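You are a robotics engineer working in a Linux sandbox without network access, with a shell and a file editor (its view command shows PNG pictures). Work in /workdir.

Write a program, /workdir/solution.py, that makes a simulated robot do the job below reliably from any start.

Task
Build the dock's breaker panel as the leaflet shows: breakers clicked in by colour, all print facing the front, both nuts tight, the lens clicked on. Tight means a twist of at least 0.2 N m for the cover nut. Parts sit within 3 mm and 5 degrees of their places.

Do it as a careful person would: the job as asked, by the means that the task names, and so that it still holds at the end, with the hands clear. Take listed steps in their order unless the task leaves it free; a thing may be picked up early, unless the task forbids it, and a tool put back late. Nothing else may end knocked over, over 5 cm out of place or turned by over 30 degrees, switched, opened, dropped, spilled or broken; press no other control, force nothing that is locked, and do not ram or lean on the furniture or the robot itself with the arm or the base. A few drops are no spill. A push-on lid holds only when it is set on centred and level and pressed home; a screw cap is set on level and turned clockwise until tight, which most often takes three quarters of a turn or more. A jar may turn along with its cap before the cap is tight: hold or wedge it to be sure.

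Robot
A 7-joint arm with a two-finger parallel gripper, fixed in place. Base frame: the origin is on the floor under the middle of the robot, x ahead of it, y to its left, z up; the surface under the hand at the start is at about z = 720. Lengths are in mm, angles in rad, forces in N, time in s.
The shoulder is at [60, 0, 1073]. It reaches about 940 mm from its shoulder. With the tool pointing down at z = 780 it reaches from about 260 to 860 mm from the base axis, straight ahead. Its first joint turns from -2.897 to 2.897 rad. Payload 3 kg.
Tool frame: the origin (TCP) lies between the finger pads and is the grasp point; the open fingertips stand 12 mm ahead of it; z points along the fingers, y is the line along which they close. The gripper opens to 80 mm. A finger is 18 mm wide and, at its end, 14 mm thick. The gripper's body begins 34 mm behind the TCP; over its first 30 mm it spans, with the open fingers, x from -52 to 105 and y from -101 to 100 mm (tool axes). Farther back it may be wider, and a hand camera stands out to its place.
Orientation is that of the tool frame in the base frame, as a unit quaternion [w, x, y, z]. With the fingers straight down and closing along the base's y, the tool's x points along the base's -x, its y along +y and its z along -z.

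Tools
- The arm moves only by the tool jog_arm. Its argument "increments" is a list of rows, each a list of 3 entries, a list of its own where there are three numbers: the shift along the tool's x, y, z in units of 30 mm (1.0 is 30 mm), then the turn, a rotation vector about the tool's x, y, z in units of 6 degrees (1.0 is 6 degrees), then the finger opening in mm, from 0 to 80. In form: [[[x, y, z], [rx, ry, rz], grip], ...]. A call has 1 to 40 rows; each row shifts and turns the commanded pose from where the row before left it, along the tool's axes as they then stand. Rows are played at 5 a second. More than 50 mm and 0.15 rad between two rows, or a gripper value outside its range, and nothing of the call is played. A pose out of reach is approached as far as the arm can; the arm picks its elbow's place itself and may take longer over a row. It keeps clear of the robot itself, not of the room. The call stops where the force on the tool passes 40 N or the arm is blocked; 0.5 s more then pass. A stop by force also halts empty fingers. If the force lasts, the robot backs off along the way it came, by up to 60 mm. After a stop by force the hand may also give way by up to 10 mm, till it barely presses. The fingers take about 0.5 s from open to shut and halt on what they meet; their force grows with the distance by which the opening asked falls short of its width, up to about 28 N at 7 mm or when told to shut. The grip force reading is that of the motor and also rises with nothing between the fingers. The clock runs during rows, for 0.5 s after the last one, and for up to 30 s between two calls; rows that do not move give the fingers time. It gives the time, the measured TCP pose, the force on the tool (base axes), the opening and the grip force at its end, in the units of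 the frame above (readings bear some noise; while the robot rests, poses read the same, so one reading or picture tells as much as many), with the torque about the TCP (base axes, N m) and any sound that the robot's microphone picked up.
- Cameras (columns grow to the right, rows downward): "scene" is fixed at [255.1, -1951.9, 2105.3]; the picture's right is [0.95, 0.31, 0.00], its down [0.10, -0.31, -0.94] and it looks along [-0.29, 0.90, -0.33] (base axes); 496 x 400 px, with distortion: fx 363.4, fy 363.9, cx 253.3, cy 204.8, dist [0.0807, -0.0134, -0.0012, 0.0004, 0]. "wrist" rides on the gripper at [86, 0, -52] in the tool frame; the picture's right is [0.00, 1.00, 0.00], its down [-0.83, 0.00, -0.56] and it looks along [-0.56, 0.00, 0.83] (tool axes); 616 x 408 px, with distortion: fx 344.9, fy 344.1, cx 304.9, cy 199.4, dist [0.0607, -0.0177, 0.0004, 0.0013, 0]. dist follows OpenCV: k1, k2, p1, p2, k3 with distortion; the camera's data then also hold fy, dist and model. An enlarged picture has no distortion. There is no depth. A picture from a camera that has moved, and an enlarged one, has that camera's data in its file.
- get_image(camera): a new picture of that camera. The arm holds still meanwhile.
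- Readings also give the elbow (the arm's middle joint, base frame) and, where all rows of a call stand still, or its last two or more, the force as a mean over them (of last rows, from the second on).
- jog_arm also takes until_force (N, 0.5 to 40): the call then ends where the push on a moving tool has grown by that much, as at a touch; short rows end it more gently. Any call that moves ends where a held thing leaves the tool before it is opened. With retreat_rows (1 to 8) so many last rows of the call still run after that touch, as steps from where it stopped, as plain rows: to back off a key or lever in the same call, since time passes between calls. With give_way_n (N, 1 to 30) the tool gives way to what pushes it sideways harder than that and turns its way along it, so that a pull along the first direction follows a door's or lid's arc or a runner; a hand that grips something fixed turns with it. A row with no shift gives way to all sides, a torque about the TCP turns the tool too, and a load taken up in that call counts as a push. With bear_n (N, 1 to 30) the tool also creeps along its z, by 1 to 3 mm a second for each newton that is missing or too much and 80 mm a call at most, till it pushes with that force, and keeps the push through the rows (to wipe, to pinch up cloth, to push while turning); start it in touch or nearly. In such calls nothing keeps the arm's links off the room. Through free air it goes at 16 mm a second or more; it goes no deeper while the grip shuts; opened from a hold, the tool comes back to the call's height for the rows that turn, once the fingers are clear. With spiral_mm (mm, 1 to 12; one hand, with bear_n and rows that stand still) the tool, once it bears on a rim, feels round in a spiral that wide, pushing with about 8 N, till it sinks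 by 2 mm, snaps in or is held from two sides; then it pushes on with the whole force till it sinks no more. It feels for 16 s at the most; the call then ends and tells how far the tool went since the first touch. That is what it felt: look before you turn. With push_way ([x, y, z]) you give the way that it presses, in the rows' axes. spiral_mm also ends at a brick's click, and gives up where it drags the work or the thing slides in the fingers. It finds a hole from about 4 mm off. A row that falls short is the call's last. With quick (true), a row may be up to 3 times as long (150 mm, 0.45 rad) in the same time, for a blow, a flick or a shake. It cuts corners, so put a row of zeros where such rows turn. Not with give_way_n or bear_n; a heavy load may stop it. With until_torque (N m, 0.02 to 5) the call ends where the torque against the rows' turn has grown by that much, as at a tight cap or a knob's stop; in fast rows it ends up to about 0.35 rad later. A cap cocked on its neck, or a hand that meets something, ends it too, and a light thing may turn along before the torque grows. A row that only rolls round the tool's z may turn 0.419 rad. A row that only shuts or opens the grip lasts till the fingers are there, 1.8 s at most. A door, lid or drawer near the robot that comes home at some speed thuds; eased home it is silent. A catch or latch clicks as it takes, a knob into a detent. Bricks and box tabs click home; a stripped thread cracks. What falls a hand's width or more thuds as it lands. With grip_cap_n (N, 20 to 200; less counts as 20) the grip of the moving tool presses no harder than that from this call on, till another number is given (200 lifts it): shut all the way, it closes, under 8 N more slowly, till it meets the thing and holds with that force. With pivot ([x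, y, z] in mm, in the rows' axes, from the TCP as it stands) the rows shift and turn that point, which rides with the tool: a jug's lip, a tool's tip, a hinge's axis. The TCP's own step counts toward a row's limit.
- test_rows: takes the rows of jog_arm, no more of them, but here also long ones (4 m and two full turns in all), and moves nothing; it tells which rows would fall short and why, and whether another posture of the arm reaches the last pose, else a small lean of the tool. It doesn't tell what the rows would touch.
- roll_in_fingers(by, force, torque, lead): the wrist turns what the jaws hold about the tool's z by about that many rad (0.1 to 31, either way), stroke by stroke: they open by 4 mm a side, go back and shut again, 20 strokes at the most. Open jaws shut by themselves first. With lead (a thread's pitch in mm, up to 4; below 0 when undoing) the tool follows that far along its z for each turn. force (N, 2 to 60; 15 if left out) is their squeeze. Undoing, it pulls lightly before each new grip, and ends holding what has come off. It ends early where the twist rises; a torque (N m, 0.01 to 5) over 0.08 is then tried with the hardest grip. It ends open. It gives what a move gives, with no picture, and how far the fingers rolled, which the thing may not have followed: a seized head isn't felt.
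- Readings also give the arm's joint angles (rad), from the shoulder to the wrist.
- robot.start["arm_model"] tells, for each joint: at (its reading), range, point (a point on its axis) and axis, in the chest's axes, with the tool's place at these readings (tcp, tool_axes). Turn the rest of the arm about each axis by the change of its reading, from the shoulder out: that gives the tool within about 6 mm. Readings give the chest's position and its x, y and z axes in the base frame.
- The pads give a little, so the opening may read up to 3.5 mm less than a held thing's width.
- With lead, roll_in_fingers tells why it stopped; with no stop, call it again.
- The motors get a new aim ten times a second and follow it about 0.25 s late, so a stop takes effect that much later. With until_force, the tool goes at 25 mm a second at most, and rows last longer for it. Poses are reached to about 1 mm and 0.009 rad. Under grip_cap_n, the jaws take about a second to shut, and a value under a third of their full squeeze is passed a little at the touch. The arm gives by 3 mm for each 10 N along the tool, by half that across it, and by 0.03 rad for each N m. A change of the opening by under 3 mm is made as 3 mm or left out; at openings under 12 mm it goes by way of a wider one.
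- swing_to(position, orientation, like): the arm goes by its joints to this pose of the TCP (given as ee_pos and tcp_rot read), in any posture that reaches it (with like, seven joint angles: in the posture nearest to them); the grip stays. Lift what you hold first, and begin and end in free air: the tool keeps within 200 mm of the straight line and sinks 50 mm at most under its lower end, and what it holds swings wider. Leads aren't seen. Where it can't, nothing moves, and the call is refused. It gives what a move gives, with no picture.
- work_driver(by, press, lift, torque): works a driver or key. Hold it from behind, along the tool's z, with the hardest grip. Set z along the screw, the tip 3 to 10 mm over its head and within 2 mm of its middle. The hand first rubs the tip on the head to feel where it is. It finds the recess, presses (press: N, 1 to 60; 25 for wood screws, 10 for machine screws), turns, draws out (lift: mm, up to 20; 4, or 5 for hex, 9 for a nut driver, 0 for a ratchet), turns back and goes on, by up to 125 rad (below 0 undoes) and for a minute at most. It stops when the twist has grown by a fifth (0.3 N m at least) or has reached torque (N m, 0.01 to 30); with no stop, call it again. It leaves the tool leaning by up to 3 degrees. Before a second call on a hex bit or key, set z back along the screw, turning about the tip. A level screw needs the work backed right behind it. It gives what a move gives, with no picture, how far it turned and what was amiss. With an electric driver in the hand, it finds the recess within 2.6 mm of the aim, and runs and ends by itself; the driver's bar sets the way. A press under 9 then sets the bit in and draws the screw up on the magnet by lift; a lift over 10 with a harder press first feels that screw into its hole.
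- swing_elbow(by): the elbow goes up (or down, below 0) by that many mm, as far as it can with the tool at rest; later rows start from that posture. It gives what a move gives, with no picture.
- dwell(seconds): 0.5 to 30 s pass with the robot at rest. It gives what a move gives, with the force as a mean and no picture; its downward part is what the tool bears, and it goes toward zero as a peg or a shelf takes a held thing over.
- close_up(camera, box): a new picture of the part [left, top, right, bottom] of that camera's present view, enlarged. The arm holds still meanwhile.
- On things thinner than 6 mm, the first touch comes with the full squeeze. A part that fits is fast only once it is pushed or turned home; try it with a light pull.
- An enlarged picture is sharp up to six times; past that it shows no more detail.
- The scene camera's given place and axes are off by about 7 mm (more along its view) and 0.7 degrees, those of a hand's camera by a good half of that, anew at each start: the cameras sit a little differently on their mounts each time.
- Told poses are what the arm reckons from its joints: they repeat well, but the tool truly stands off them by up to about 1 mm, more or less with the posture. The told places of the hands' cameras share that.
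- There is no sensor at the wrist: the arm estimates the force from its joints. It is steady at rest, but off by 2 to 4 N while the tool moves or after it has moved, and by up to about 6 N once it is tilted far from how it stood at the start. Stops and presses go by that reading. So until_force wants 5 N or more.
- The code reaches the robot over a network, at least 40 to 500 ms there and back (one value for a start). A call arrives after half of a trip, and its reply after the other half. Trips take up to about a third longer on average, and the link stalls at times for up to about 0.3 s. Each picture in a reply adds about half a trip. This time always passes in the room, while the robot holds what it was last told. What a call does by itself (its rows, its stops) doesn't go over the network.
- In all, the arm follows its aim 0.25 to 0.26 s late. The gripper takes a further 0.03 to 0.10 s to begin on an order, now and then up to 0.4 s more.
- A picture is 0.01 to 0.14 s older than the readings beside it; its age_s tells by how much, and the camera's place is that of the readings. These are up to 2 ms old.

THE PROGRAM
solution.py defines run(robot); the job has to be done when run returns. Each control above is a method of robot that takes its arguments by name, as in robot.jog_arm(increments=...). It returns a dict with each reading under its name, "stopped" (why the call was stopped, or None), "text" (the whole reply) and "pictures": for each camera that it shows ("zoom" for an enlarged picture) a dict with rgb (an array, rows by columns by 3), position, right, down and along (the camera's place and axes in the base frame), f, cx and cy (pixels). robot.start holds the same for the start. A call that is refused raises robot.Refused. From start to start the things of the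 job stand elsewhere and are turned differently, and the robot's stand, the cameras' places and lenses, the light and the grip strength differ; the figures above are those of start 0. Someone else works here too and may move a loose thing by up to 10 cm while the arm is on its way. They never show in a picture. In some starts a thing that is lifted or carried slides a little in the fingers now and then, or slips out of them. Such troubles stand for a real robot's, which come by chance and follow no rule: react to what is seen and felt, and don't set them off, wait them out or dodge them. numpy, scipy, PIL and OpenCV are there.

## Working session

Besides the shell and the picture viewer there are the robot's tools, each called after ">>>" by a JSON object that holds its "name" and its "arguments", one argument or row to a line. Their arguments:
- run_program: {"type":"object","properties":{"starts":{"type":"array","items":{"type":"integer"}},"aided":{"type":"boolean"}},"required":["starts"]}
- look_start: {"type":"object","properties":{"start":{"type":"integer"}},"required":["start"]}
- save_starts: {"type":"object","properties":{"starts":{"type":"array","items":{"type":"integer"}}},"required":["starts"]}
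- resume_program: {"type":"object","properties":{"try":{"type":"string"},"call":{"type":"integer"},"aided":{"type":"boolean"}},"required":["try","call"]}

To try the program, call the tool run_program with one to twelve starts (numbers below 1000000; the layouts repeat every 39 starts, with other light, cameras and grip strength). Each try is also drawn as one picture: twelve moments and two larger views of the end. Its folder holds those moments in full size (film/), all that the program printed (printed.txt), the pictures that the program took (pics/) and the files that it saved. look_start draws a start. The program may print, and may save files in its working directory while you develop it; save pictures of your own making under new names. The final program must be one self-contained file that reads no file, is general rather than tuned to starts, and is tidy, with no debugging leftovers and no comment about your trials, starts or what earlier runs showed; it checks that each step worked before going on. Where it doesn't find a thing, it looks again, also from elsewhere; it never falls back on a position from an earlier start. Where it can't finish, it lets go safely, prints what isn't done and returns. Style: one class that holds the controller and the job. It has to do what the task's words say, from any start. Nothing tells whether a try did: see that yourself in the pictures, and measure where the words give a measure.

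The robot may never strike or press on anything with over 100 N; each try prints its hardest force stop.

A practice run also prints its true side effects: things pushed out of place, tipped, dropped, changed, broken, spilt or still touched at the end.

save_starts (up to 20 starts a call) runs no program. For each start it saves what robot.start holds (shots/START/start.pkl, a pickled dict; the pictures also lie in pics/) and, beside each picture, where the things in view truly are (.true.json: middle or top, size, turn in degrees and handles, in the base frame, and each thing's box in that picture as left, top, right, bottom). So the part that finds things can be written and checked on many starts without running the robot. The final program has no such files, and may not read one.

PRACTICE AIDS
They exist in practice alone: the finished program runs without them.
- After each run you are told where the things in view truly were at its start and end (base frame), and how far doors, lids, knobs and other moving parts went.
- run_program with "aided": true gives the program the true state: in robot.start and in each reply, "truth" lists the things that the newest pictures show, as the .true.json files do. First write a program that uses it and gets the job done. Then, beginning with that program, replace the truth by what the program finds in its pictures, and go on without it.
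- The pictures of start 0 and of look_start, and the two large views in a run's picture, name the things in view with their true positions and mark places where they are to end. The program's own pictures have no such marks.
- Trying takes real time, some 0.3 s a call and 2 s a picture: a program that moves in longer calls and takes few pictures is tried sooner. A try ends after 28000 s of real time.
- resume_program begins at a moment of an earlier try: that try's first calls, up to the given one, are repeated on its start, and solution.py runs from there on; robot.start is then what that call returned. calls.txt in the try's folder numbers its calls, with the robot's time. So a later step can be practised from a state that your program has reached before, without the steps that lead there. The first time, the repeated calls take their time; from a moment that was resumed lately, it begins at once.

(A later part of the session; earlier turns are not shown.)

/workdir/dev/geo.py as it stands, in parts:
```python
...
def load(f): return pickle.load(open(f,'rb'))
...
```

View /tmp/a.png

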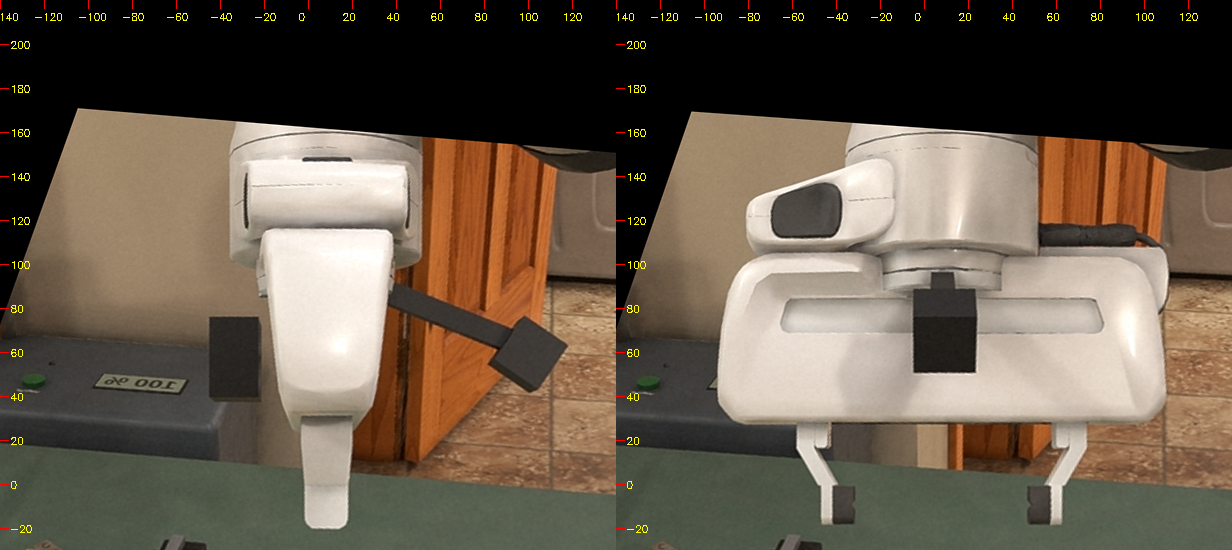

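View /tmp/b.png

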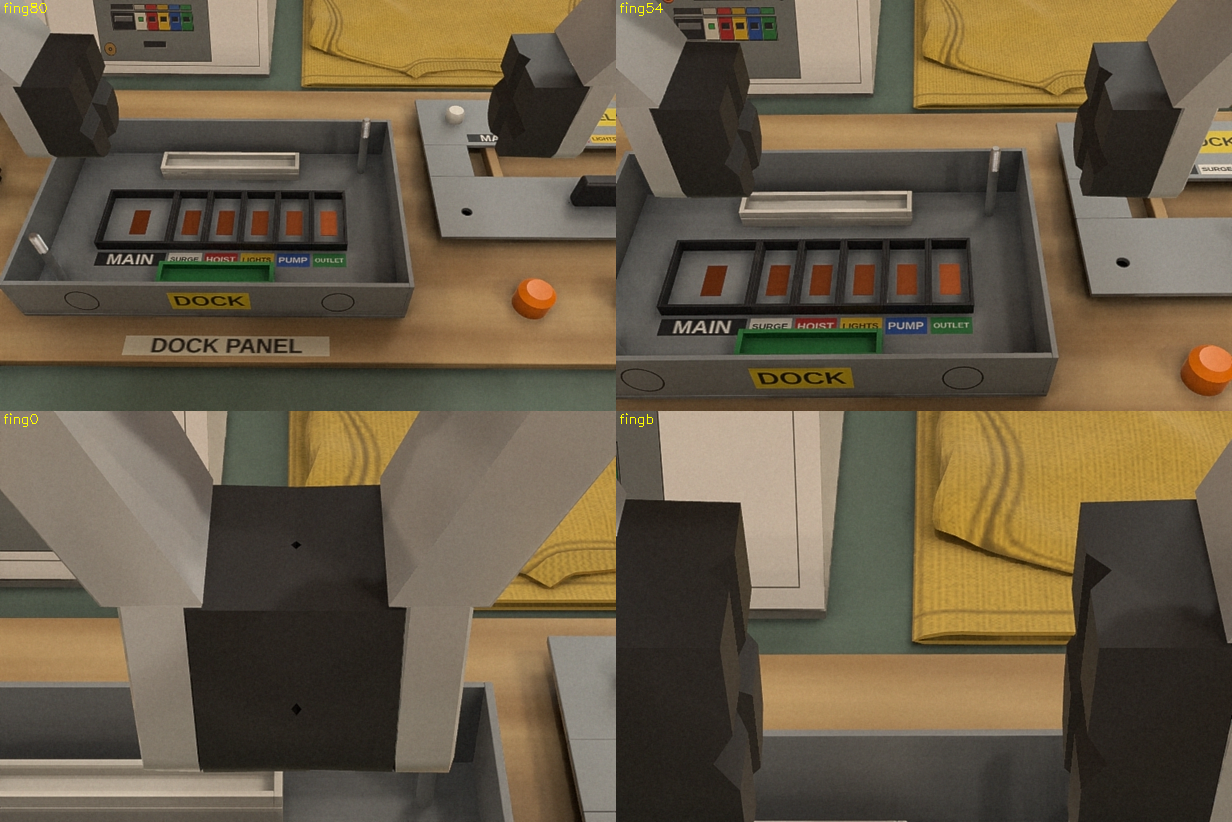

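```bash
mkdir -p /workdir/dev/src; cd /workdir; cat > dev/kin.py <<'E'
import numpy as np, cv2, pickle
from scipy.spatial.transform import Rotation

def turn(axis, degrees):
    return Rotation.from_euler(axis, degrees, degrees=True).as_matrix()
def pose(position=(0, 0, 0), axes=np.eye(3)):
    result = np.eye(4); result[:3, :3], result[:3, 3] = axes, position
    return result
def wrap(degrees, middle=0.0):
    return (degrees - middle + 180) % 360 - 180 + middle
DOWN=np.diag([-1.,1,-1])
CAMERA=pose((86,0,-52),np.array([[0,1,0],[-.8268,0,-.5624],[-.5624,0,.8268]]).T)
def forward(arm, joints):
    count = len(joints)
    frame = np.tile(np.eye(4), (count, 1, 1)); points=[]; axes=[]
    for k in range(7):
        point, axis = arm['point'][k], arm['axis'][k]
        points.append(frame[:, :3, :3] @ point + frame[:, :3, 3]); axes.append(frame[:, :3, :3] @ axis)
        step = np.tile(np.eye(4), (count, 1, 1))
        step[:, :3, :3] = Rotation.from_rotvec(np.outer(joints[:, k] - arm['at'][k], axis)).as_matrix()
        step[:, :3, 3] = point - step[:, :3, :3] @ point
        frame = frame @ step
    return frame @ arm['tool'], np.stack(points, 1), np.stack(axes, 1)
def inverse(arm, tools):
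    wrist = tools[:, :3, 3] - 210 * tools[:, :3, 2] - arm['point'][0]
    bearing = np.arctan2(wrist[:, 1], wrist[:, 0])
    heading = np.arctan2(-tools[:, 0, 1], tools[:, 1, 1])
    joints = np.tile([0, .3, 0, 1.9, 0, 1., 0], (len(tools), 1))
    joints[:, 0] = bearing
    joints[:, 6] = np.radians(wrap(np.degrees(bearing - heading), np.degrees(arm['range'][6].mean())))
    free = [0, 1, 3, 4, 5, 6]
    for _ in range(25):
        now, points, axes = forward(arm, joints)
        miss = np.c_[tools[:, :3, 3] - now[:, :3, 3], 300 * Rotation.from_matrix(tools[:, :3, :3] @ now[:, :3, :3].transpose(0, 2, 1)).as_rotvec()]
        jac = np.concatenate([np.cross(axes, now[:, None, :3, 3] - points), 300 * axes], 2)[:, free]
        step = np.linalg.solve(jac @ jac.transpose(0, 2, 1) + 200 * np.eye(6), jac @ miss[..., None])[..., 0]
        joints[:, free] += step / np.maximum(1, np.abs(step).max(1, keepdims=True) / .4)
    joints[:, 6] = np.radians(wrap(np.degrees(joints[:, 6]), np.degrees(arm['range'][6].mean())))
    room = np.minimum(joints - arm['range'][:, 0], arm['range'][:, 1] - joints).min(1)
    room = np.minimum(room, np.minimum(joints[:, 3] - .55, joints[:, 5] - .1))
    return joints, np.where(np.linalg.norm(miss, axis=1) < 1, room, -1)
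def arm_of(start):
    m=start['arm_model']; chest=pose(start['chest position'],np.array(start['chest axes']).T)
    ax=np.array(m['axis'])@chest[:3,:3].T
    return dict(at=np.array(m['at']),range=np.array(m['range']),point=np.array(m['point'])@chest[:3,:3].T+chest[:3,3],axis=ax/np.linalg.norm(ax,axis=1)[:,None],
        tool=chest@pose(m['tcp'],Rotation.from_matrix(np.array(m['tool_axes']).T).as_matrix()))
E
cat dev/kin.py > solution.py; cat >> solution.py <<'E'
def run(robot):
    arm=arm_of(robot.start); views=[]; truth={}
    def note(o):
        for t in o.get('truth',[]): truth[(t['name'],tuple(t['centre']))]=t
    note(robot.start)
    def look(target,dist,el,rho,tag):
        az=np.degrees(np.arctan2(target[1],target[0]-60))
        c=[(abs(wrap(r-rho))/30+abs(e-el)/4,r,e) for r in range(-120,240,15) for e in range(50,105,5)]; c.sort()
        T=[]
        for _,r,e in c:
            H=pose(axes=turn('z',az+r)@turn('y',e-55.8)@DOWN); C=H@CAMERA
            H[:3,3]=np.array(target)-dist*C[:3,2]-C[:3,3]; T.append(H)
        T=np.array(T); q,room=inverse(arm,T); k=np.argmax(room>.2)
        qq=Rotation.from_matrix(T[k,:3,:3]).as_quat()
        o=robot.swing_to(position=T[k,:3,3].tolist(),orientation=[qq[3],*qq[:3]],like=q[k].tolist())
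        print(tag,c[k][1:],o['t'],(np.array(o['ee_pos'])-T[k,:3,3]).round(1),(np.array(o['joint angles'])-q[k]).round(2),o['stopped'])
        o=robot.get_image(camera='wrist'); note(o); views.append(dict(o['pictures']['wrist'],tag=tag))
    look([560,100,729],520,75,0,'find')
    t=[t for t in truth.values() if t['name']=='dock panel case'][0]; F=pose((*t['centre'][:2],729),turn('z',t['yaw']))
    at=lambda u,v:(F@[u,v,0,1])[:3]
    for rho,el,d in ((0,70,330),(90,85,260),(180,70,230),(-90,60,260)): look(at(0,0),d,el,rho,'cal')
    for u,v in ((-290,0),(-150,-90),(-150,90),(60,0),(280,-20)): look(at(u,v),370,90,150,'survey')
    pickle.dump(dict(views=views,truth=list(truth.values()),F=F),open('data.pkl','wb'))
E
```

```text
(no output)
```

>>> {"name": "run_program", "arguments": {
  "starts": [1,3],
  "aided": true
}}

```text
start 1: the program crashed; ended at 3 s after 2 calls; force stops 0; side effects: none; picture: runs/007_start1/film.png
truly, at the start (base frame, mm): neutral bar middle [488.0, 665.0, 737.0], turned -45.0 degrees; ground bar middle [596.0, 555.0, 737.0], turned 40.0 degrees; panel cover middle [880.0, 215.0, 752.0], turned -45.0 degrees; double breaker middle [417.0, 646.0, 753.0], turned -5.0 degrees; surge module middle [597.0, 201.0, 732.0], turned -132.0 degrees; red breaker middle [355.0, 560.0, 753.0], turned -45.0 degrees; yellow breaker middle [475.0, 571.0, 753.0], turned -45.0 degrees; blue breaker middle [405.0, 510.0, 753.0], turned -45.0 degrees; green breaker middle [520.0, 527.0, 753.0], turned -45.0 degrees; cover nut middle [839.0, 75.0, 737.0], turned -45.0 degrees; cover nut middle [790.0, 125.0, 737.0], turned -45.0 degrees; lamp lens middle [740.0, 174.0, 737.0], turned -45.0 degrees
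truly, at the end (base frame, mm): neutral bar middle [488.0, 665.0, 737.0], turned -45.0 degrees; ground bar middle [596.0, 555.0, 737.0], turned 40.0 degrees; panel cover middle [880.0, 215.0, 752.0], turned -45.0 degrees; double breaker middle [417.0, 646.0, 753.0], turned -5.0 degrees; surge module middle [597.0, 201.0, 732.0], turned -132.0 degrees; red breaker middle [355.0, 560.0, 753.0], turned -45.0 degrees; yellow breaker middle [475.0, 571.0, 753.0], turned -45.0 degrees; blue breaker middle [405.0, 510.0, 753.0], turned -45.0 degrees; green breaker middle [520.0, 527.0, 753.0], turned -45.0 degrees; cover nut middle [839.0, 75.0, 737.0], turned -45.0 degrees; cover nut middle [790.0, 125.0, 737.0], turned -45.0 degrees; lamp lens middle [740.0, 174.0, 737.0], turned -45.0 degrees
find (0, 75) 3.0 [ 0.5 -0.6 -0.3] [ 0.02 -0.   -0.02  0.   -0.   -0.    0.  ] None
Traceback (most recent call last):
  File "solution.py", line 65, in run
    t=[t for t in truth.values() if t['name']=='dock panel case'][0]; F=pose((*t['centre'][:2],729),turn('z',t['yaw']))
      ~~~~~~~~~~~~~~~~~~~~~~~~~~~~~~~~~~~~~~~~~~~~~~~~~~~~~~~~~~~^^^
IndexError: list index out of range

start 3: the program ran to its end; ended at 38 s after 20 calls; force stops 0; side effects: none; picture: runs/007_start3/film.png
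truly, at the start (base frame, mm): neutral bar middle [832.0, 135.0, 737.0], turned 48.0 degrees; ground bar middle [850.0, 53.0, 737.0], turned 31.0 degrees; panel cover middle [775.0, -420.0, 752.0], turned -90.0 degrees; double breaker middle [740.0, 195.0, 753.0], turned -90.0 degrees; surge module middle [619.0, 35.0, 741.0], turned 105.0 degrees; red breaker middle [647.0, 195.0, 753.0], turned -90.0 degrees; yellow breaker middle [728.0, 125.0, 741.0], turned 165.0 degrees; blue breaker middle [647.0, 125.0, 753.0], turned -90.0 degrees; green breaker middle [740.0, 55.0, 753.0], turned -90.0 degrees; cover nut middle [632.0, -495.0, 737.0], turned -144.0 degrees; cover nut middle [648.0, -403.0, 737.0], turned -168.0 degrees; lamp lens middle [647.0, -350.0, 737.0], turned -90.0 degrees; dock panel case middle [715.0, -140.0, 756.0], turned -90.0 degrees
truly, at the end (base frame, mm): neutral bar middle [832.0, 135.0, 737.0], turned 48.0 degrees; panel cover middle [775.0, -420.0, 752.0], turned -90.0 degrees; double breaker middle [740.0, 195.0, 753.0], turned -90.0 degrees; surge module middle [619.0, 35.0, 741.0], turned 105.0 degrees; red breaker middle [647.0, 195.0, 753.0], turned -90.0 degrees; yellow breaker middle [728.0, 125.0, 741.0], turned 165.0 degrees; blue breaker middle [647.0, 125.0, 753.0], turned -90.0 degrees; green breaker middle [740.0, 55.0, 753.0], turned -90.0 degrees; cover nut middle [632.0, -495.0, 737.0], turned -144.0 degrees; cover nut middle [648.0, -403.0, 737.0], turned -168.0 degrees; lamp lens middle [647.0, -350.0, 737.0], turned -90.0 degrees; dock panel case middle [715.0, -140.0, 756.0], turned -90.0 degrees; dock panel parts board middle [745.0, -150.0, 729.0], turned -90.0 degrees; yellow t-shirt middle [1028.0,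 -360.0, 726.0], its own corners (two of the hem, then the upper outer ends) [[904.0, -194.0, 722.0], [904.0, -526.0, 722.0], [1007.0, -429.0, 725.0], [1012.0, -291.0, 725.0]], the middle of its top edge [928.0, -360.0, 726.0], 52% lying open
find (0, 75) 2.1 [-0.2 -0.2  0.4] [ 0.02  0.   -0.01 -0.   -0.    0.    0.  ] None
cal (0, 70) 4.9 [ 0.3 -0.3 -0.3] [ 0.03  0.   -0.04 -0.    0.02  0.   -0.01] None
cal (90, 85) 8.0 [0.1 0.5 0.3] [ 0.  0. -0. -0. -0.  0. -0.] None
cal (180, 70) 12.5 [ 0.3 -0.3  0. ] [-0.01  0.    0.01 -0.   -0.02  0.    0.02] None
cal (-90, 60) 20.5 [ 0.2 -0.5  0.1] [ 0.04  0.   -0.04 -0.    0.03  0.   -0.02] None
survey (150, 90) 26.8 [-0.2 -0.4 -0.2] [-0.05  0.    0.04 -0.   -0.01  0.    0.  ] None
survey (150, 90) 29.0 [-0.2 -0.1  0.2] [ 0.06 -0.   -0.06 -0.   -0.01  0.    0.01] None
survey (150, 90) 31.7 [ 0.2  0.  -0.1] [ 0.02  0.   -0.02  0.    0.02 -0.01 -0.01] None
survey (150, 90) 34.6 [ 0.7  0.8 -0.1] [ 0.01  0.   -0.01 -0.   -0.01 -0.    0.  ] None
survey (150, 90) 36.8 [0.1 0.4 0.1] [ 0.01 -0.   -0.01  0.    0.01 -0.   -0.01] None
```

```bash
cd /workdir; python - <<'E'
s=open('solution.py').read()
s=s.replace("t=[t for t in truth.values() if t['name']=='dock panel case'][0]; F=pose((*t['centre'][:2],729),turn('z',t['yaw']))","t=[t for t in truth.values() if t['name']=='panel cover'][0]; F=pose((*t['centre'][:2],729),turn('z',t['yaw']))@pose((-280,-60,0))")
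s=s.replace("        print(tag,","        if o['stopped']: print(tag,")
open('solution.py','w').write(s)
E
```

```text
(no output)
```

>>> {"name": "run_program", "arguments": {
  "starts": [1,12,15,16,22,29,32,34,38],
  "aided": true
}}

```text
start 1: the program ran to its end; ended at 36 s after 20 calls; force stops 0; side effects: none; picture: runs/008_start1/film.png
truly, at the start (base frame, mm): neutral bar middle [488.0, 665.0, 737.0], turned -45.0 degrees; ground bar middle [596.0, 555.0, 737.0], turned 40.0 degrees; panel cover middle [880.0, 215.0, 752.0], turned -45.0 degrees; double breaker middle [417.0, 646.0, 753.0], turned -5.0 degrees; surge module middle [597.0, 201.0, 732.0], turned -132.0 degrees; red breaker middle [355.0, 560.0, 753.0], turned -45.0 degrees; yellow breaker middle [475.0, 571.0, 753.0], turned -45.0 degrees; blue breaker middle [405.0, 510.0, 753.0], turned -45.0 degrees; green breaker middle [520.0, 527.0, 753.0], turned -45.0 degrees; cover nut middle [839.0, 75.0, 737.0], turned -45.0 degrees; cover nut middle [790.0, 125.0, 737.0], turned -45.0 degrees; lamp lens middle [740.0, 174.0, 737.0], turned -45.0 degrees
truly, at the end (base frame, mm): panel cover middle [880.0, 215.0, 752.0], turned -45.0 degrees; surge module middle [597.0, 201.0, 732.0], turned -132.0 degrees; green breaker middle [520.0, 527.0, 753.0], turned -45.0 degrees; cover nut middle [839.0, 75.0, 737.0], turned -45.0 degrees; cover nut middle [790.0, 125.0, 737.0], turned -45.0 degrees; lamp lens middle [740.0, 174.0, 737.0], turned -45.0 degrees; dock panel case middle [640.0, 371.0, 756.0], turned -45.0 degrees; dock panel parts board middle [668.0, 385.0, 729.0], turned -45.0 degrees; yellow t-shirt middle [1017.0, 437.0, 726.0], its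 own corners (two of the hem, then the upper outer ends) [[812.0, 467.0, 722.0], [1047.0, 232.0, 722.0], [1051.0, 374.0, 725.0], [957.0, 474.0, 725.0]], the middle of its top edge [946.0, 366.0, 726.0], 52% lying open

start 12: the program ran to its end; ended at 39 s after 20 calls; force stops 0; side effects: none; picture: runs/008_start12/film.png
truly, at the start (base frame, mm): neutral bar middle [354.0, 740.0, 737.0], turned -9.0 degrees; ground bar middle [557.0, 578.0, 737.0], turned 51.0 degrees; panel cover middle [704.0, 322.0, 752.0], turned -45.0 degrees; double breaker middle [244.0, 732.0, 753.0], turned -45.0 degrees; surge module middle [108.0, 614.0, 732.0], turned -2.0 degrees; red breaker middle [178.0, 666.0, 753.0], turned -45.0 degrees; yellow breaker middle [299.0, 677.0, 753.0], turned -45.0 degrees; blue breaker middle [203.0, 620.0, 741.0], turned -90.0 degrees; green breaker middle [343.0, 633.0, 753.0], turned -45.0 degrees; cover nut middle [663.0, 182.0, 737.0], turned -45.0 degrees; cover nut middle [589.0, 251.0, 737.0], turned 3.0 degrees; lamp lens middle [545.0, 283.0, 737.0], turned -88.0 degrees
truly, at the end (base frame, mm): ground bar middle [557.0, 578.0, 737.0], turned 51.0 degrees; panel cover middle [704.0, 322.0, 752.0], turned -45.0 degrees; green breaker middle [343.0, 633.0, 753.0], turned -45.0 degrees; cover nut middle [663.0, 182.0, 737.0], turned -45.0 degrees; cover nut middle [589.0, 251.0, 737.0], turned 3.0 degrees; lamp lens middle [545.0, 283.0, 737.0], turned -88.0 degrees; dock panel case middle [463.0, 477.0, 756.0], turned -45.0 degrees; dock panel parts board middle [492.0, 491.0, 729.0], turned -45.0 degrees

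start 15: the program ran to its end; ended at 35 s after 20 calls; force stops 0; side effects: none; picture: runs/008_start15/film.png
truly, at the start (base frame, mm): neutral bar middle [503.0, 668.0, 737.0], turned 148.0 degrees; ground bar middle [638.0, 588.0, 737.0], turned 91.0 degrees; panel cover middle [880.0, 216.0, 752.0], turned -45.0 degrees; double breaker middle [410.0, 610.0, 753.0], turned -115.0 degrees; surge module middle [420.0, 419.0, 739.0], turned -135.0 degrees; red breaker middle [355.0, 560.0, 753.0], turned -45.0 degrees; yellow breaker middle [492.0, 563.0, 741.0], turned -64.0 degrees; blue breaker middle [430.0, 508.0, 741.0], turned 73.0 degrees; green breaker middle [520.0, 527.0, 753.0], turned -45.0 degrees; cover nut middle [839.0, 76.0, 737.0], turned -45.0 degrees; cover nut middle [790.0, 125.0, 737.0], turned -45.0 degrees; lamp lens middle [740.0, 175.0, 737.0], turned -45.0 degrees
truly, at the end (base frame, mm): neutral bar middle [503.0, 668.0, 737.0], turned 148.0 degrees; ground bar middle [638.0, 588.0, 737.0], turned 91.0 degrees; panel cover middle [880.0, 216.0, 752.0], turned -45.0 degrees; double breaker middle [410.0, 610.0, 753.0], turned -115.0 degrees; surge module middle [420.0, 419.0, 739.0], turned -135.0 degrees; red breaker middle [355.0, 560.0, 753.0], turned -45.0 degrees; yellow breaker middle [492.0, 563.0, 741.0], turned -64.0 degrees; blue breaker middle [430.0, 508.0, 741.0], turned 73.0 degrees; green breaker middle [520.0, 527.0, 753.0], turned -45.0 degrees; cover nut middle [839.0, 76.0, 737.0], turned -45.0 degrees; cover nut middle [790.0, 125.0, 737.0], turned -45.0 degrees; lamp lens middle [740.0, 175.0, 737.0], turned -45.0 degrees; dock panel case middle [640.0, 371.0, 756.0], turned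 -45.0 degrees; dock panel parts board middle [668.0, 385.0, 729.0], turned -45.0 degrees; yellow t-shirt middle [1017.0, 437.0, 726.0], its own corners (two of the hem, then the upper outer ends) [[812.0, 467.0, 722.0], [1047.0, 232.0, 722.0], [1050.0, 374.0, 725.0], [957.0, 474.0, 725.0]], the middle of its top edge [946.0, 366.0, 726.0], 52% lying open

start 16: the program ran to its end; ended at 28 s after 20 calls; force stops 0; side effects: none; picture: runs/008_start16/film.png
truly, at the start (base frame, mm): neutral bar middle [736.0, 382.0, 737.0], turned -67.0 degrees; ground bar middle [762.0, 43.0, 737.0], turned -142.0 degrees; panel cover middle [675.0, -270.0, 752.0], turned -90.0 degrees; double breaker middle [640.0, 345.0, 753.0], turned -90.0 degrees; surge module middle [486.0, -49.0, 738.0], turned 180.0 degrees; red breaker middle [547.0, 345.0, 753.0], turned -90.0 degrees; yellow breaker middle [625.0, 274.0, 741.0], turned 174.0 degrees; blue breaker middle [547.0, 275.0, 753.0], turned -90.0 degrees; green breaker middle [640.0, 205.0, 753.0], turned -90.0 degrees; cover nut middle [548.0, -293.0, 737.0], turned 44.0 degrees; cover nut middle [528.0, -241.0, 737.0], turned -180.0 degrees; lamp lens middle [547.0, -200.0, 737.0], turned -90.0 degrees
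truly, at the end (base frame, mm): neutral bar middle [736.0, 382.0, 737.0], turned -67.0 degrees; ground bar middle [762.0, 43.0, 737.0], turned -142.0 degrees; panel cover middle [675.0, -270.0, 752.0], turned -90.0 degrees; double breaker middle [640.0, 345.0, 753.0], turned -90.0 degrees; surge module middle [486.0, -49.0, 738.0], turned 180.0 degrees; red breaker middle [547.0, 345.0, 753.0], turned -90.0 degrees; yellow breaker middle [625.0, 274.0, 741.0], turned 174.0 degrees; blue breaker middle [547.0, 275.0, 753.0], turned -90.0 degrees; green breaker middle [640.0, 205.0, 753.0], turned -90.0 degrees; cover nut middle [548.0, -293.0, 737.0], turned 44.0 degrees; cover nut middle [528.0, -241.0, 737.0], turned -180.0 degrees; lamp lens middle [547.0, -200.0, 737.0], turned -90.0 degrees; dock panel case middle [615.0, 10.0, 756.0], turned -90.0 degrees; dock panel parts board middle [645.0, 0.0, 729.0], turned -90.0 degrees

start 22: the program ran to its end; ended at 36 s after 20 calls; force stops 0; side effects: none; picture: runs/008_start22/film.png
truly, at the start (base frame, mm): neutral bar middle [349.0, 749.0, 737.0], turned -18.0 degrees; ground bar middle [538.0, 600.0, 737.0], turned -52.0 degrees; panel cover middle [739.0, 286.0, 752.0], turned -45.0 degrees; double breaker middle [294.0, 687.0, 753.0], turned 20.0 degrees; surge module middle [281.0, 487.0, 739.0], turned -135.0 degrees; red breaker middle [214.0, 631.0, 753.0], turned -45.0 degrees; yellow breaker middle [334.0, 642.0, 753.0], turned -45.0 degrees; blue breaker middle [263.0, 581.0, 753.0], turned -45.0 degrees; green breaker middle [378.0, 597.0, 753.0], turned -45.0 degrees; cover nut middle [698.0, 146.0, 737.0], turned -45.0 degrees
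truly, at the end (base frame, mm): ground bar middle [538.0, 600.0, 737.0], turned -52.0 degrees; panel cover middle [739.0, 286.0, 752.0], turned -45.0 degrees; double breaker middle [294.0, 687.0, 753.0], turned 20.0 degrees; surge module middle [281.0, 487.0, 739.0], turned -135.0 degrees; red breaker middle [214.0, 631.0, 753.0], turned -45.0 degrees; yellow breaker middle [334.0, 642.0, 753.0], turned -45.0 degrees; blue breaker middle [263.0, 581.0, 753.0], turned -45.0 degrees; green breaker middle [378.0, 597.0, 753.0], turned -45.0 degrees; cover nut middle [698.0, 146.0, 737.0], turned -45.0 degrees; cover nut middle [648.0, 196.0, 737.0], turned -45.0 degrees; lamp lens middle [599.0, 245.0, 737.0], turned -45.0 degrees; dock panel case middle [499.0, 442.0, 756.0], turned -45.0 degrees; dock panel parts board middle [527.0, 456.0, 729.0], turned -45.0 degrees

start 29: the program ran to its end; ended at 38 s after 20 calls; force stops 0; side effects: none; picture: runs/008_start29/film.png
truly, at the start (base frame, mm): neutral bar middle [390.0, 797.0, 737.0], turned -176.0 degrees; ground bar middle [583.0, 602.0, 737.0], turned 169.0 degrees; panel cover middle [774.0, 322.0, 752.0], turned -45.0 degrees; double breaker middle [315.0, 732.0, 753.0], turned -45.0 degrees; surge module middle [363.0, 572.0, 741.0], turned -40.0 degrees; red breaker middle [244.0, 678.0, 741.0], turned -121.0 degrees; yellow breaker middle [369.0, 677.0, 753.0], turned -45.0 degrees; blue breaker middle [320.0, 623.0, 741.0], turned -156.0 degrees; green breaker middle [414.0, 633.0, 753.0], turned -45.0 degrees; cover nut middle [733.0, 182.0, 737.0], turned -45.0 degrees; cover nut middle [684.0, 231.0, 737.0], turned -45.0 degrees; lamp lens middle [634.0, 281.0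, 737.0], turned -45.0 degrees; dock panel case middle [534.0, 477.0, 756.0], turned -45.0 degrees
truly, at the end (base frame, mm): ground bar middle [583.0, 602.0, 737.0], turned 169.0 degrees; panel cover middle [774.0, 322.0, 752.0], turned -45.0 degrees; double breaker middle [315.0, 732.0, 753.0], turned -45.0 degrees; surge module middle [363.0, 572.0, 741.0], turned -40.0 degrees; yellow breaker middle [369.0, 677.0, 753.0], turned -45.0 degrees; blue breaker middle [320.0, 623.0, 741.0], turned -156.0 degrees; green breaker middle [414.0, 633.0, 753.0], turned -45.0 degrees; cover nut middle [733.0, 182.0, 737.0], turned -45.0 degrees; cover nut middle [684.0, 231.0, 737.0], turned -45.0 degrees; lamp lens middle [634.0, 281.0, 737.0], turned -45.0 degrees; dock panel case middle [534.0, 477.0, 756.0], turned -45.0 degrees; dock panel parts board middle [562.0, 491.0, 729.0], turned -45.0 degrees

start 32: the program ran to its end; ended at 33 s after 20 calls; force stops 0; side effects: none; picture: runs/008_start32/film.png
truly, at the start (base frame, mm): neutral bar middle [417.0, 665.0, 737.0], turned -45.0 degrees; ground bar middle [555.0, 589.0, 737.0], turned -17.0 degrees; panel cover middle [810.0, 216.0, 752.0], turned -45.0 degrees; double breaker middle [350.0, 626.0, 753.0], turned -45.0 degrees; surge module middle [224.0, 483.0, 732.0], turned -135.0 degrees; red breaker middle [259.0, 554.0, 741.0], turned 35.0 degrees; yellow breaker middle [404.0, 571.0, 753.0], turned -45.0 degrees; blue breaker middle [331.0, 485.0, 741.0], turned -19.0 degrees; green breaker middle [449.0, 527.0, 753.0], turned -45.0 degrees
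truly, at the end (base frame, mm): panel cover middle [810.0, 216.0, 752.0], turned -45.0 degrees; double breaker middle [350.0, 626.0, 753.0], turned -45.0 degrees; cover nut middle [743.0, 77.0, 737.0], turned 140.0 degrees; cover nut middle [719.0, 125.0, 737.0], turned -45.0 degrees; lamp lens middle [670.0, 175.0, 737.0], turned -45.0 degrees; dock panel case middle [569.0, 371.0, 756.0], turned -45.0 degrees; dock panel parts board middle [598.0, 385.0, 729.0], turned -45.0 degrees; yellow t-shirt middle [946.0, 437.0, 726.0], its own corners (two of the hem, then the upper outer ends) [[741.0, 467.0, 722.0], [976.0, 232.0, 722.0], [980.0, 374.0, 725.0], [886.0, 474.0, 725.0]], the middle of its top edge [876.0, 366.0, 726.0], 52% lying open

start 34: the program ran to its end; ended at 30 s after 20 calls; force stops 0; side effects: none; picture: runs/008_start34/film.png
truly, at the start (base frame, mm): neutral bar middle [451.0, 649.0, 737.0], turned 131.0 degrees; ground bar middle [556.0, 560.0, 737.0], turned 169.0 degrees; panel cover middle [810.0, 215.0, 752.0], turned -45.0 degrees; double breaker middle [350.0, 626.0, 753.0], turned -45.0 degrees; surge module middle [417.0, 454.0, 741.0], turned -178.0 degrees; red breaker middle [284.0, 560.0, 753.0], turned -45.0 degrees; yellow breaker middle [400.0, 590.0, 741.0], turned -26.0 degrees; blue breaker middle [334.0, 495.0, 741.0], turned 138.0 degrees; green breaker middle [465.0, 512.0, 741.0], turned -5.0 degrees; cover nut middle [769.0, 75.0, 737.0], turned -45.0 degrees; cover nut middle [719.0, 125.0, 737.0], turned -45.0 degrees; lamp lens middle [670.0, 175.0, 737.0], turned -45.0 degrees; dock panel case middle [569.0, 371.0, 756.0], turned -45.0 degrees; dock panel parts board middle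 [598.0, 385.0, 729.0], turned -45.0 degrees
truly, at the end (base frame, mm): neutral bar middle [451.0, 649.0, 737.0], turned 131.0 degrees; ground bar middle [556.0, 560.0, 737.0], turned 169.0 degrees; panel cover middle [810.0, 215.0, 752.0], turned -45.0 degrees; double breaker middle [350.0, 626.0, 753.0], turned -45.0 degrees; surge module middle [417.0, 454.0, 741.0], turned -178.0 degrees; red breaker middle [284.0, 560.0, 753.0], turned -45.0 degrees; yellow breaker middle [400.0, 590.0, 741.0], turned -26.0 degrees; blue breaker middle [334.0, 495.0, 741.0], turned 138.0 degrees; green breaker middle [465.0, 512.0, 741.0], turned -5.0 degrees; cover nut middle [769.0, 75.0, 737.0], turned -45.0 degrees; cover nut middle [719.0, 125.0, 737.0], turned -45.0 degrees; lamp lens middle [670.0, 175.0, 737.0], turned -45.0 degrees; dock panel case middle [569.0, 371.0, 756.0], turned -45.0 degrees; dock panel parts board middle [598.0, 385.0, 729.0], turned -45.0 degrees; yellow t-shirt middle [946.0, 437.0, 726.0], its own corners (two of the hem, then the upper outer ends) [[741.0, 467.0, 722.0], [976.0, 232.0, 722.0], [980.0, 374.0, 725.0], [886.0, 474.0, 725.0]], the middle of its top edge [876.0, 366.0, 726.0], 52% lying open

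start 38: the program ran to its end; ended at 27 s after 20 calls; force stops 0; side effects: none; picture: runs/008_start38/film.png
truly, at the start (base frame, mm): neutral bar middle [715.0, 275.0, 737.0], turned -90.0 degrees; ground bar middle [748.0, 139.0, 737.0], turned 88.0 degrees; panel cover middle [675.0, -320.0, 752.0], turned -90.0 degrees; double breaker middle [640.0, 295.0, 753.0], turned -90.0 degrees; surge module middle [448.0, 149.0, 732.0], turned -94.0 degrees; red breaker middle [532.0, 300.0, 741.0], turned -111.0 degrees; yellow breaker middle [630.0, 215.0, 741.0], turned -104.0 degrees; blue breaker middle [547.0, 225.0, 753.0], turned -90.0 degrees; green breaker middle [640.0, 155.0, 753.0], turned -90.0 degrees; cover nut middle [528.0, -394.0, 737.0], turned -91.0 degrees; cover nut middle [533.0, -315.0, 737.0], turned -139.0 degrees; lamp lens middle [547.0, -250.0, 737.0], turned -90.0 degrees; dock panel case middle [615.0, -40.0, 756.0], turned -90.0 degrees; dock panel parts board middle [645.0, -50.0, 729.0], turned -90.0 degrees
truly, at the end (base frame, mm): panel cover middle [675.0, -320.0, 752.0], turned -90.0 degrees; surge module middle [448.0, 149.0, 732.0], turned -94.0 degrees; red breaker middle [532.0, 300.0, 741.0], turned -111.0 degrees; yellow breaker middle [630.0, 215.0, 741.0], turned -104.0 degrees; blue breaker middle [547.0, 225.0, 753.0], turned -90.0 degrees; green breaker middle [640.0, 155.0, 753.0], turned -90.0 degrees; cover nut middle [528.0, -394.0, 737.0], turned -91.0 degrees; cover nut middle [533.0, -315.0, 737.0], turned -139.0 degrees; lamp lens middle [547.0, -250.0, 737.0], turned -90.0 degrees; dock panel case middle [615.0, -40.0, 756.0], turned -90.0 degrees; dock panel parts board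 middle [645.0, -50.0, 729.0], turned -90.0 degrees; yellow t-shirt middle [928.0, -260.0, 726.0], its own corners (two of the hem, then the upper outer ends) [[804.0, -94.0, 722.0], [804.0, -426.0, 722.0], [907.0, -329.0, 725.0], [912.0, -191.0, 725.0]], the middle of its top edge [828.0, -260.0, 726.0], 52% lying open
```

```bash
cd /workdir; python - <<'E'
import pickle,cv2,numpy as np,glob
ims=[]
for f in sorted(glob.glob('runs/00[78]_*/data.pkl')):
    d=pickle.load(open(f,'rb'))
    for k in (0,6):
        i=cv2.resize(d['views'][k]['rgb'][...,::-1],None,fx=.62,fy=.62,interpolation=cv2.INTER_AREA)
        if k==0: i=i[::-1,::-1].copy()
        cv2.putText(i,f.split('/')[1][9:],(3,12),0,.45,(0,255,255)); ims.append(i)
cv2.imwrite('/tmp/a.png',np.vstack([np.hstack(ims[i:i+4]) for i in range(0,20,4)]))
E
```

```text
(no output)
```

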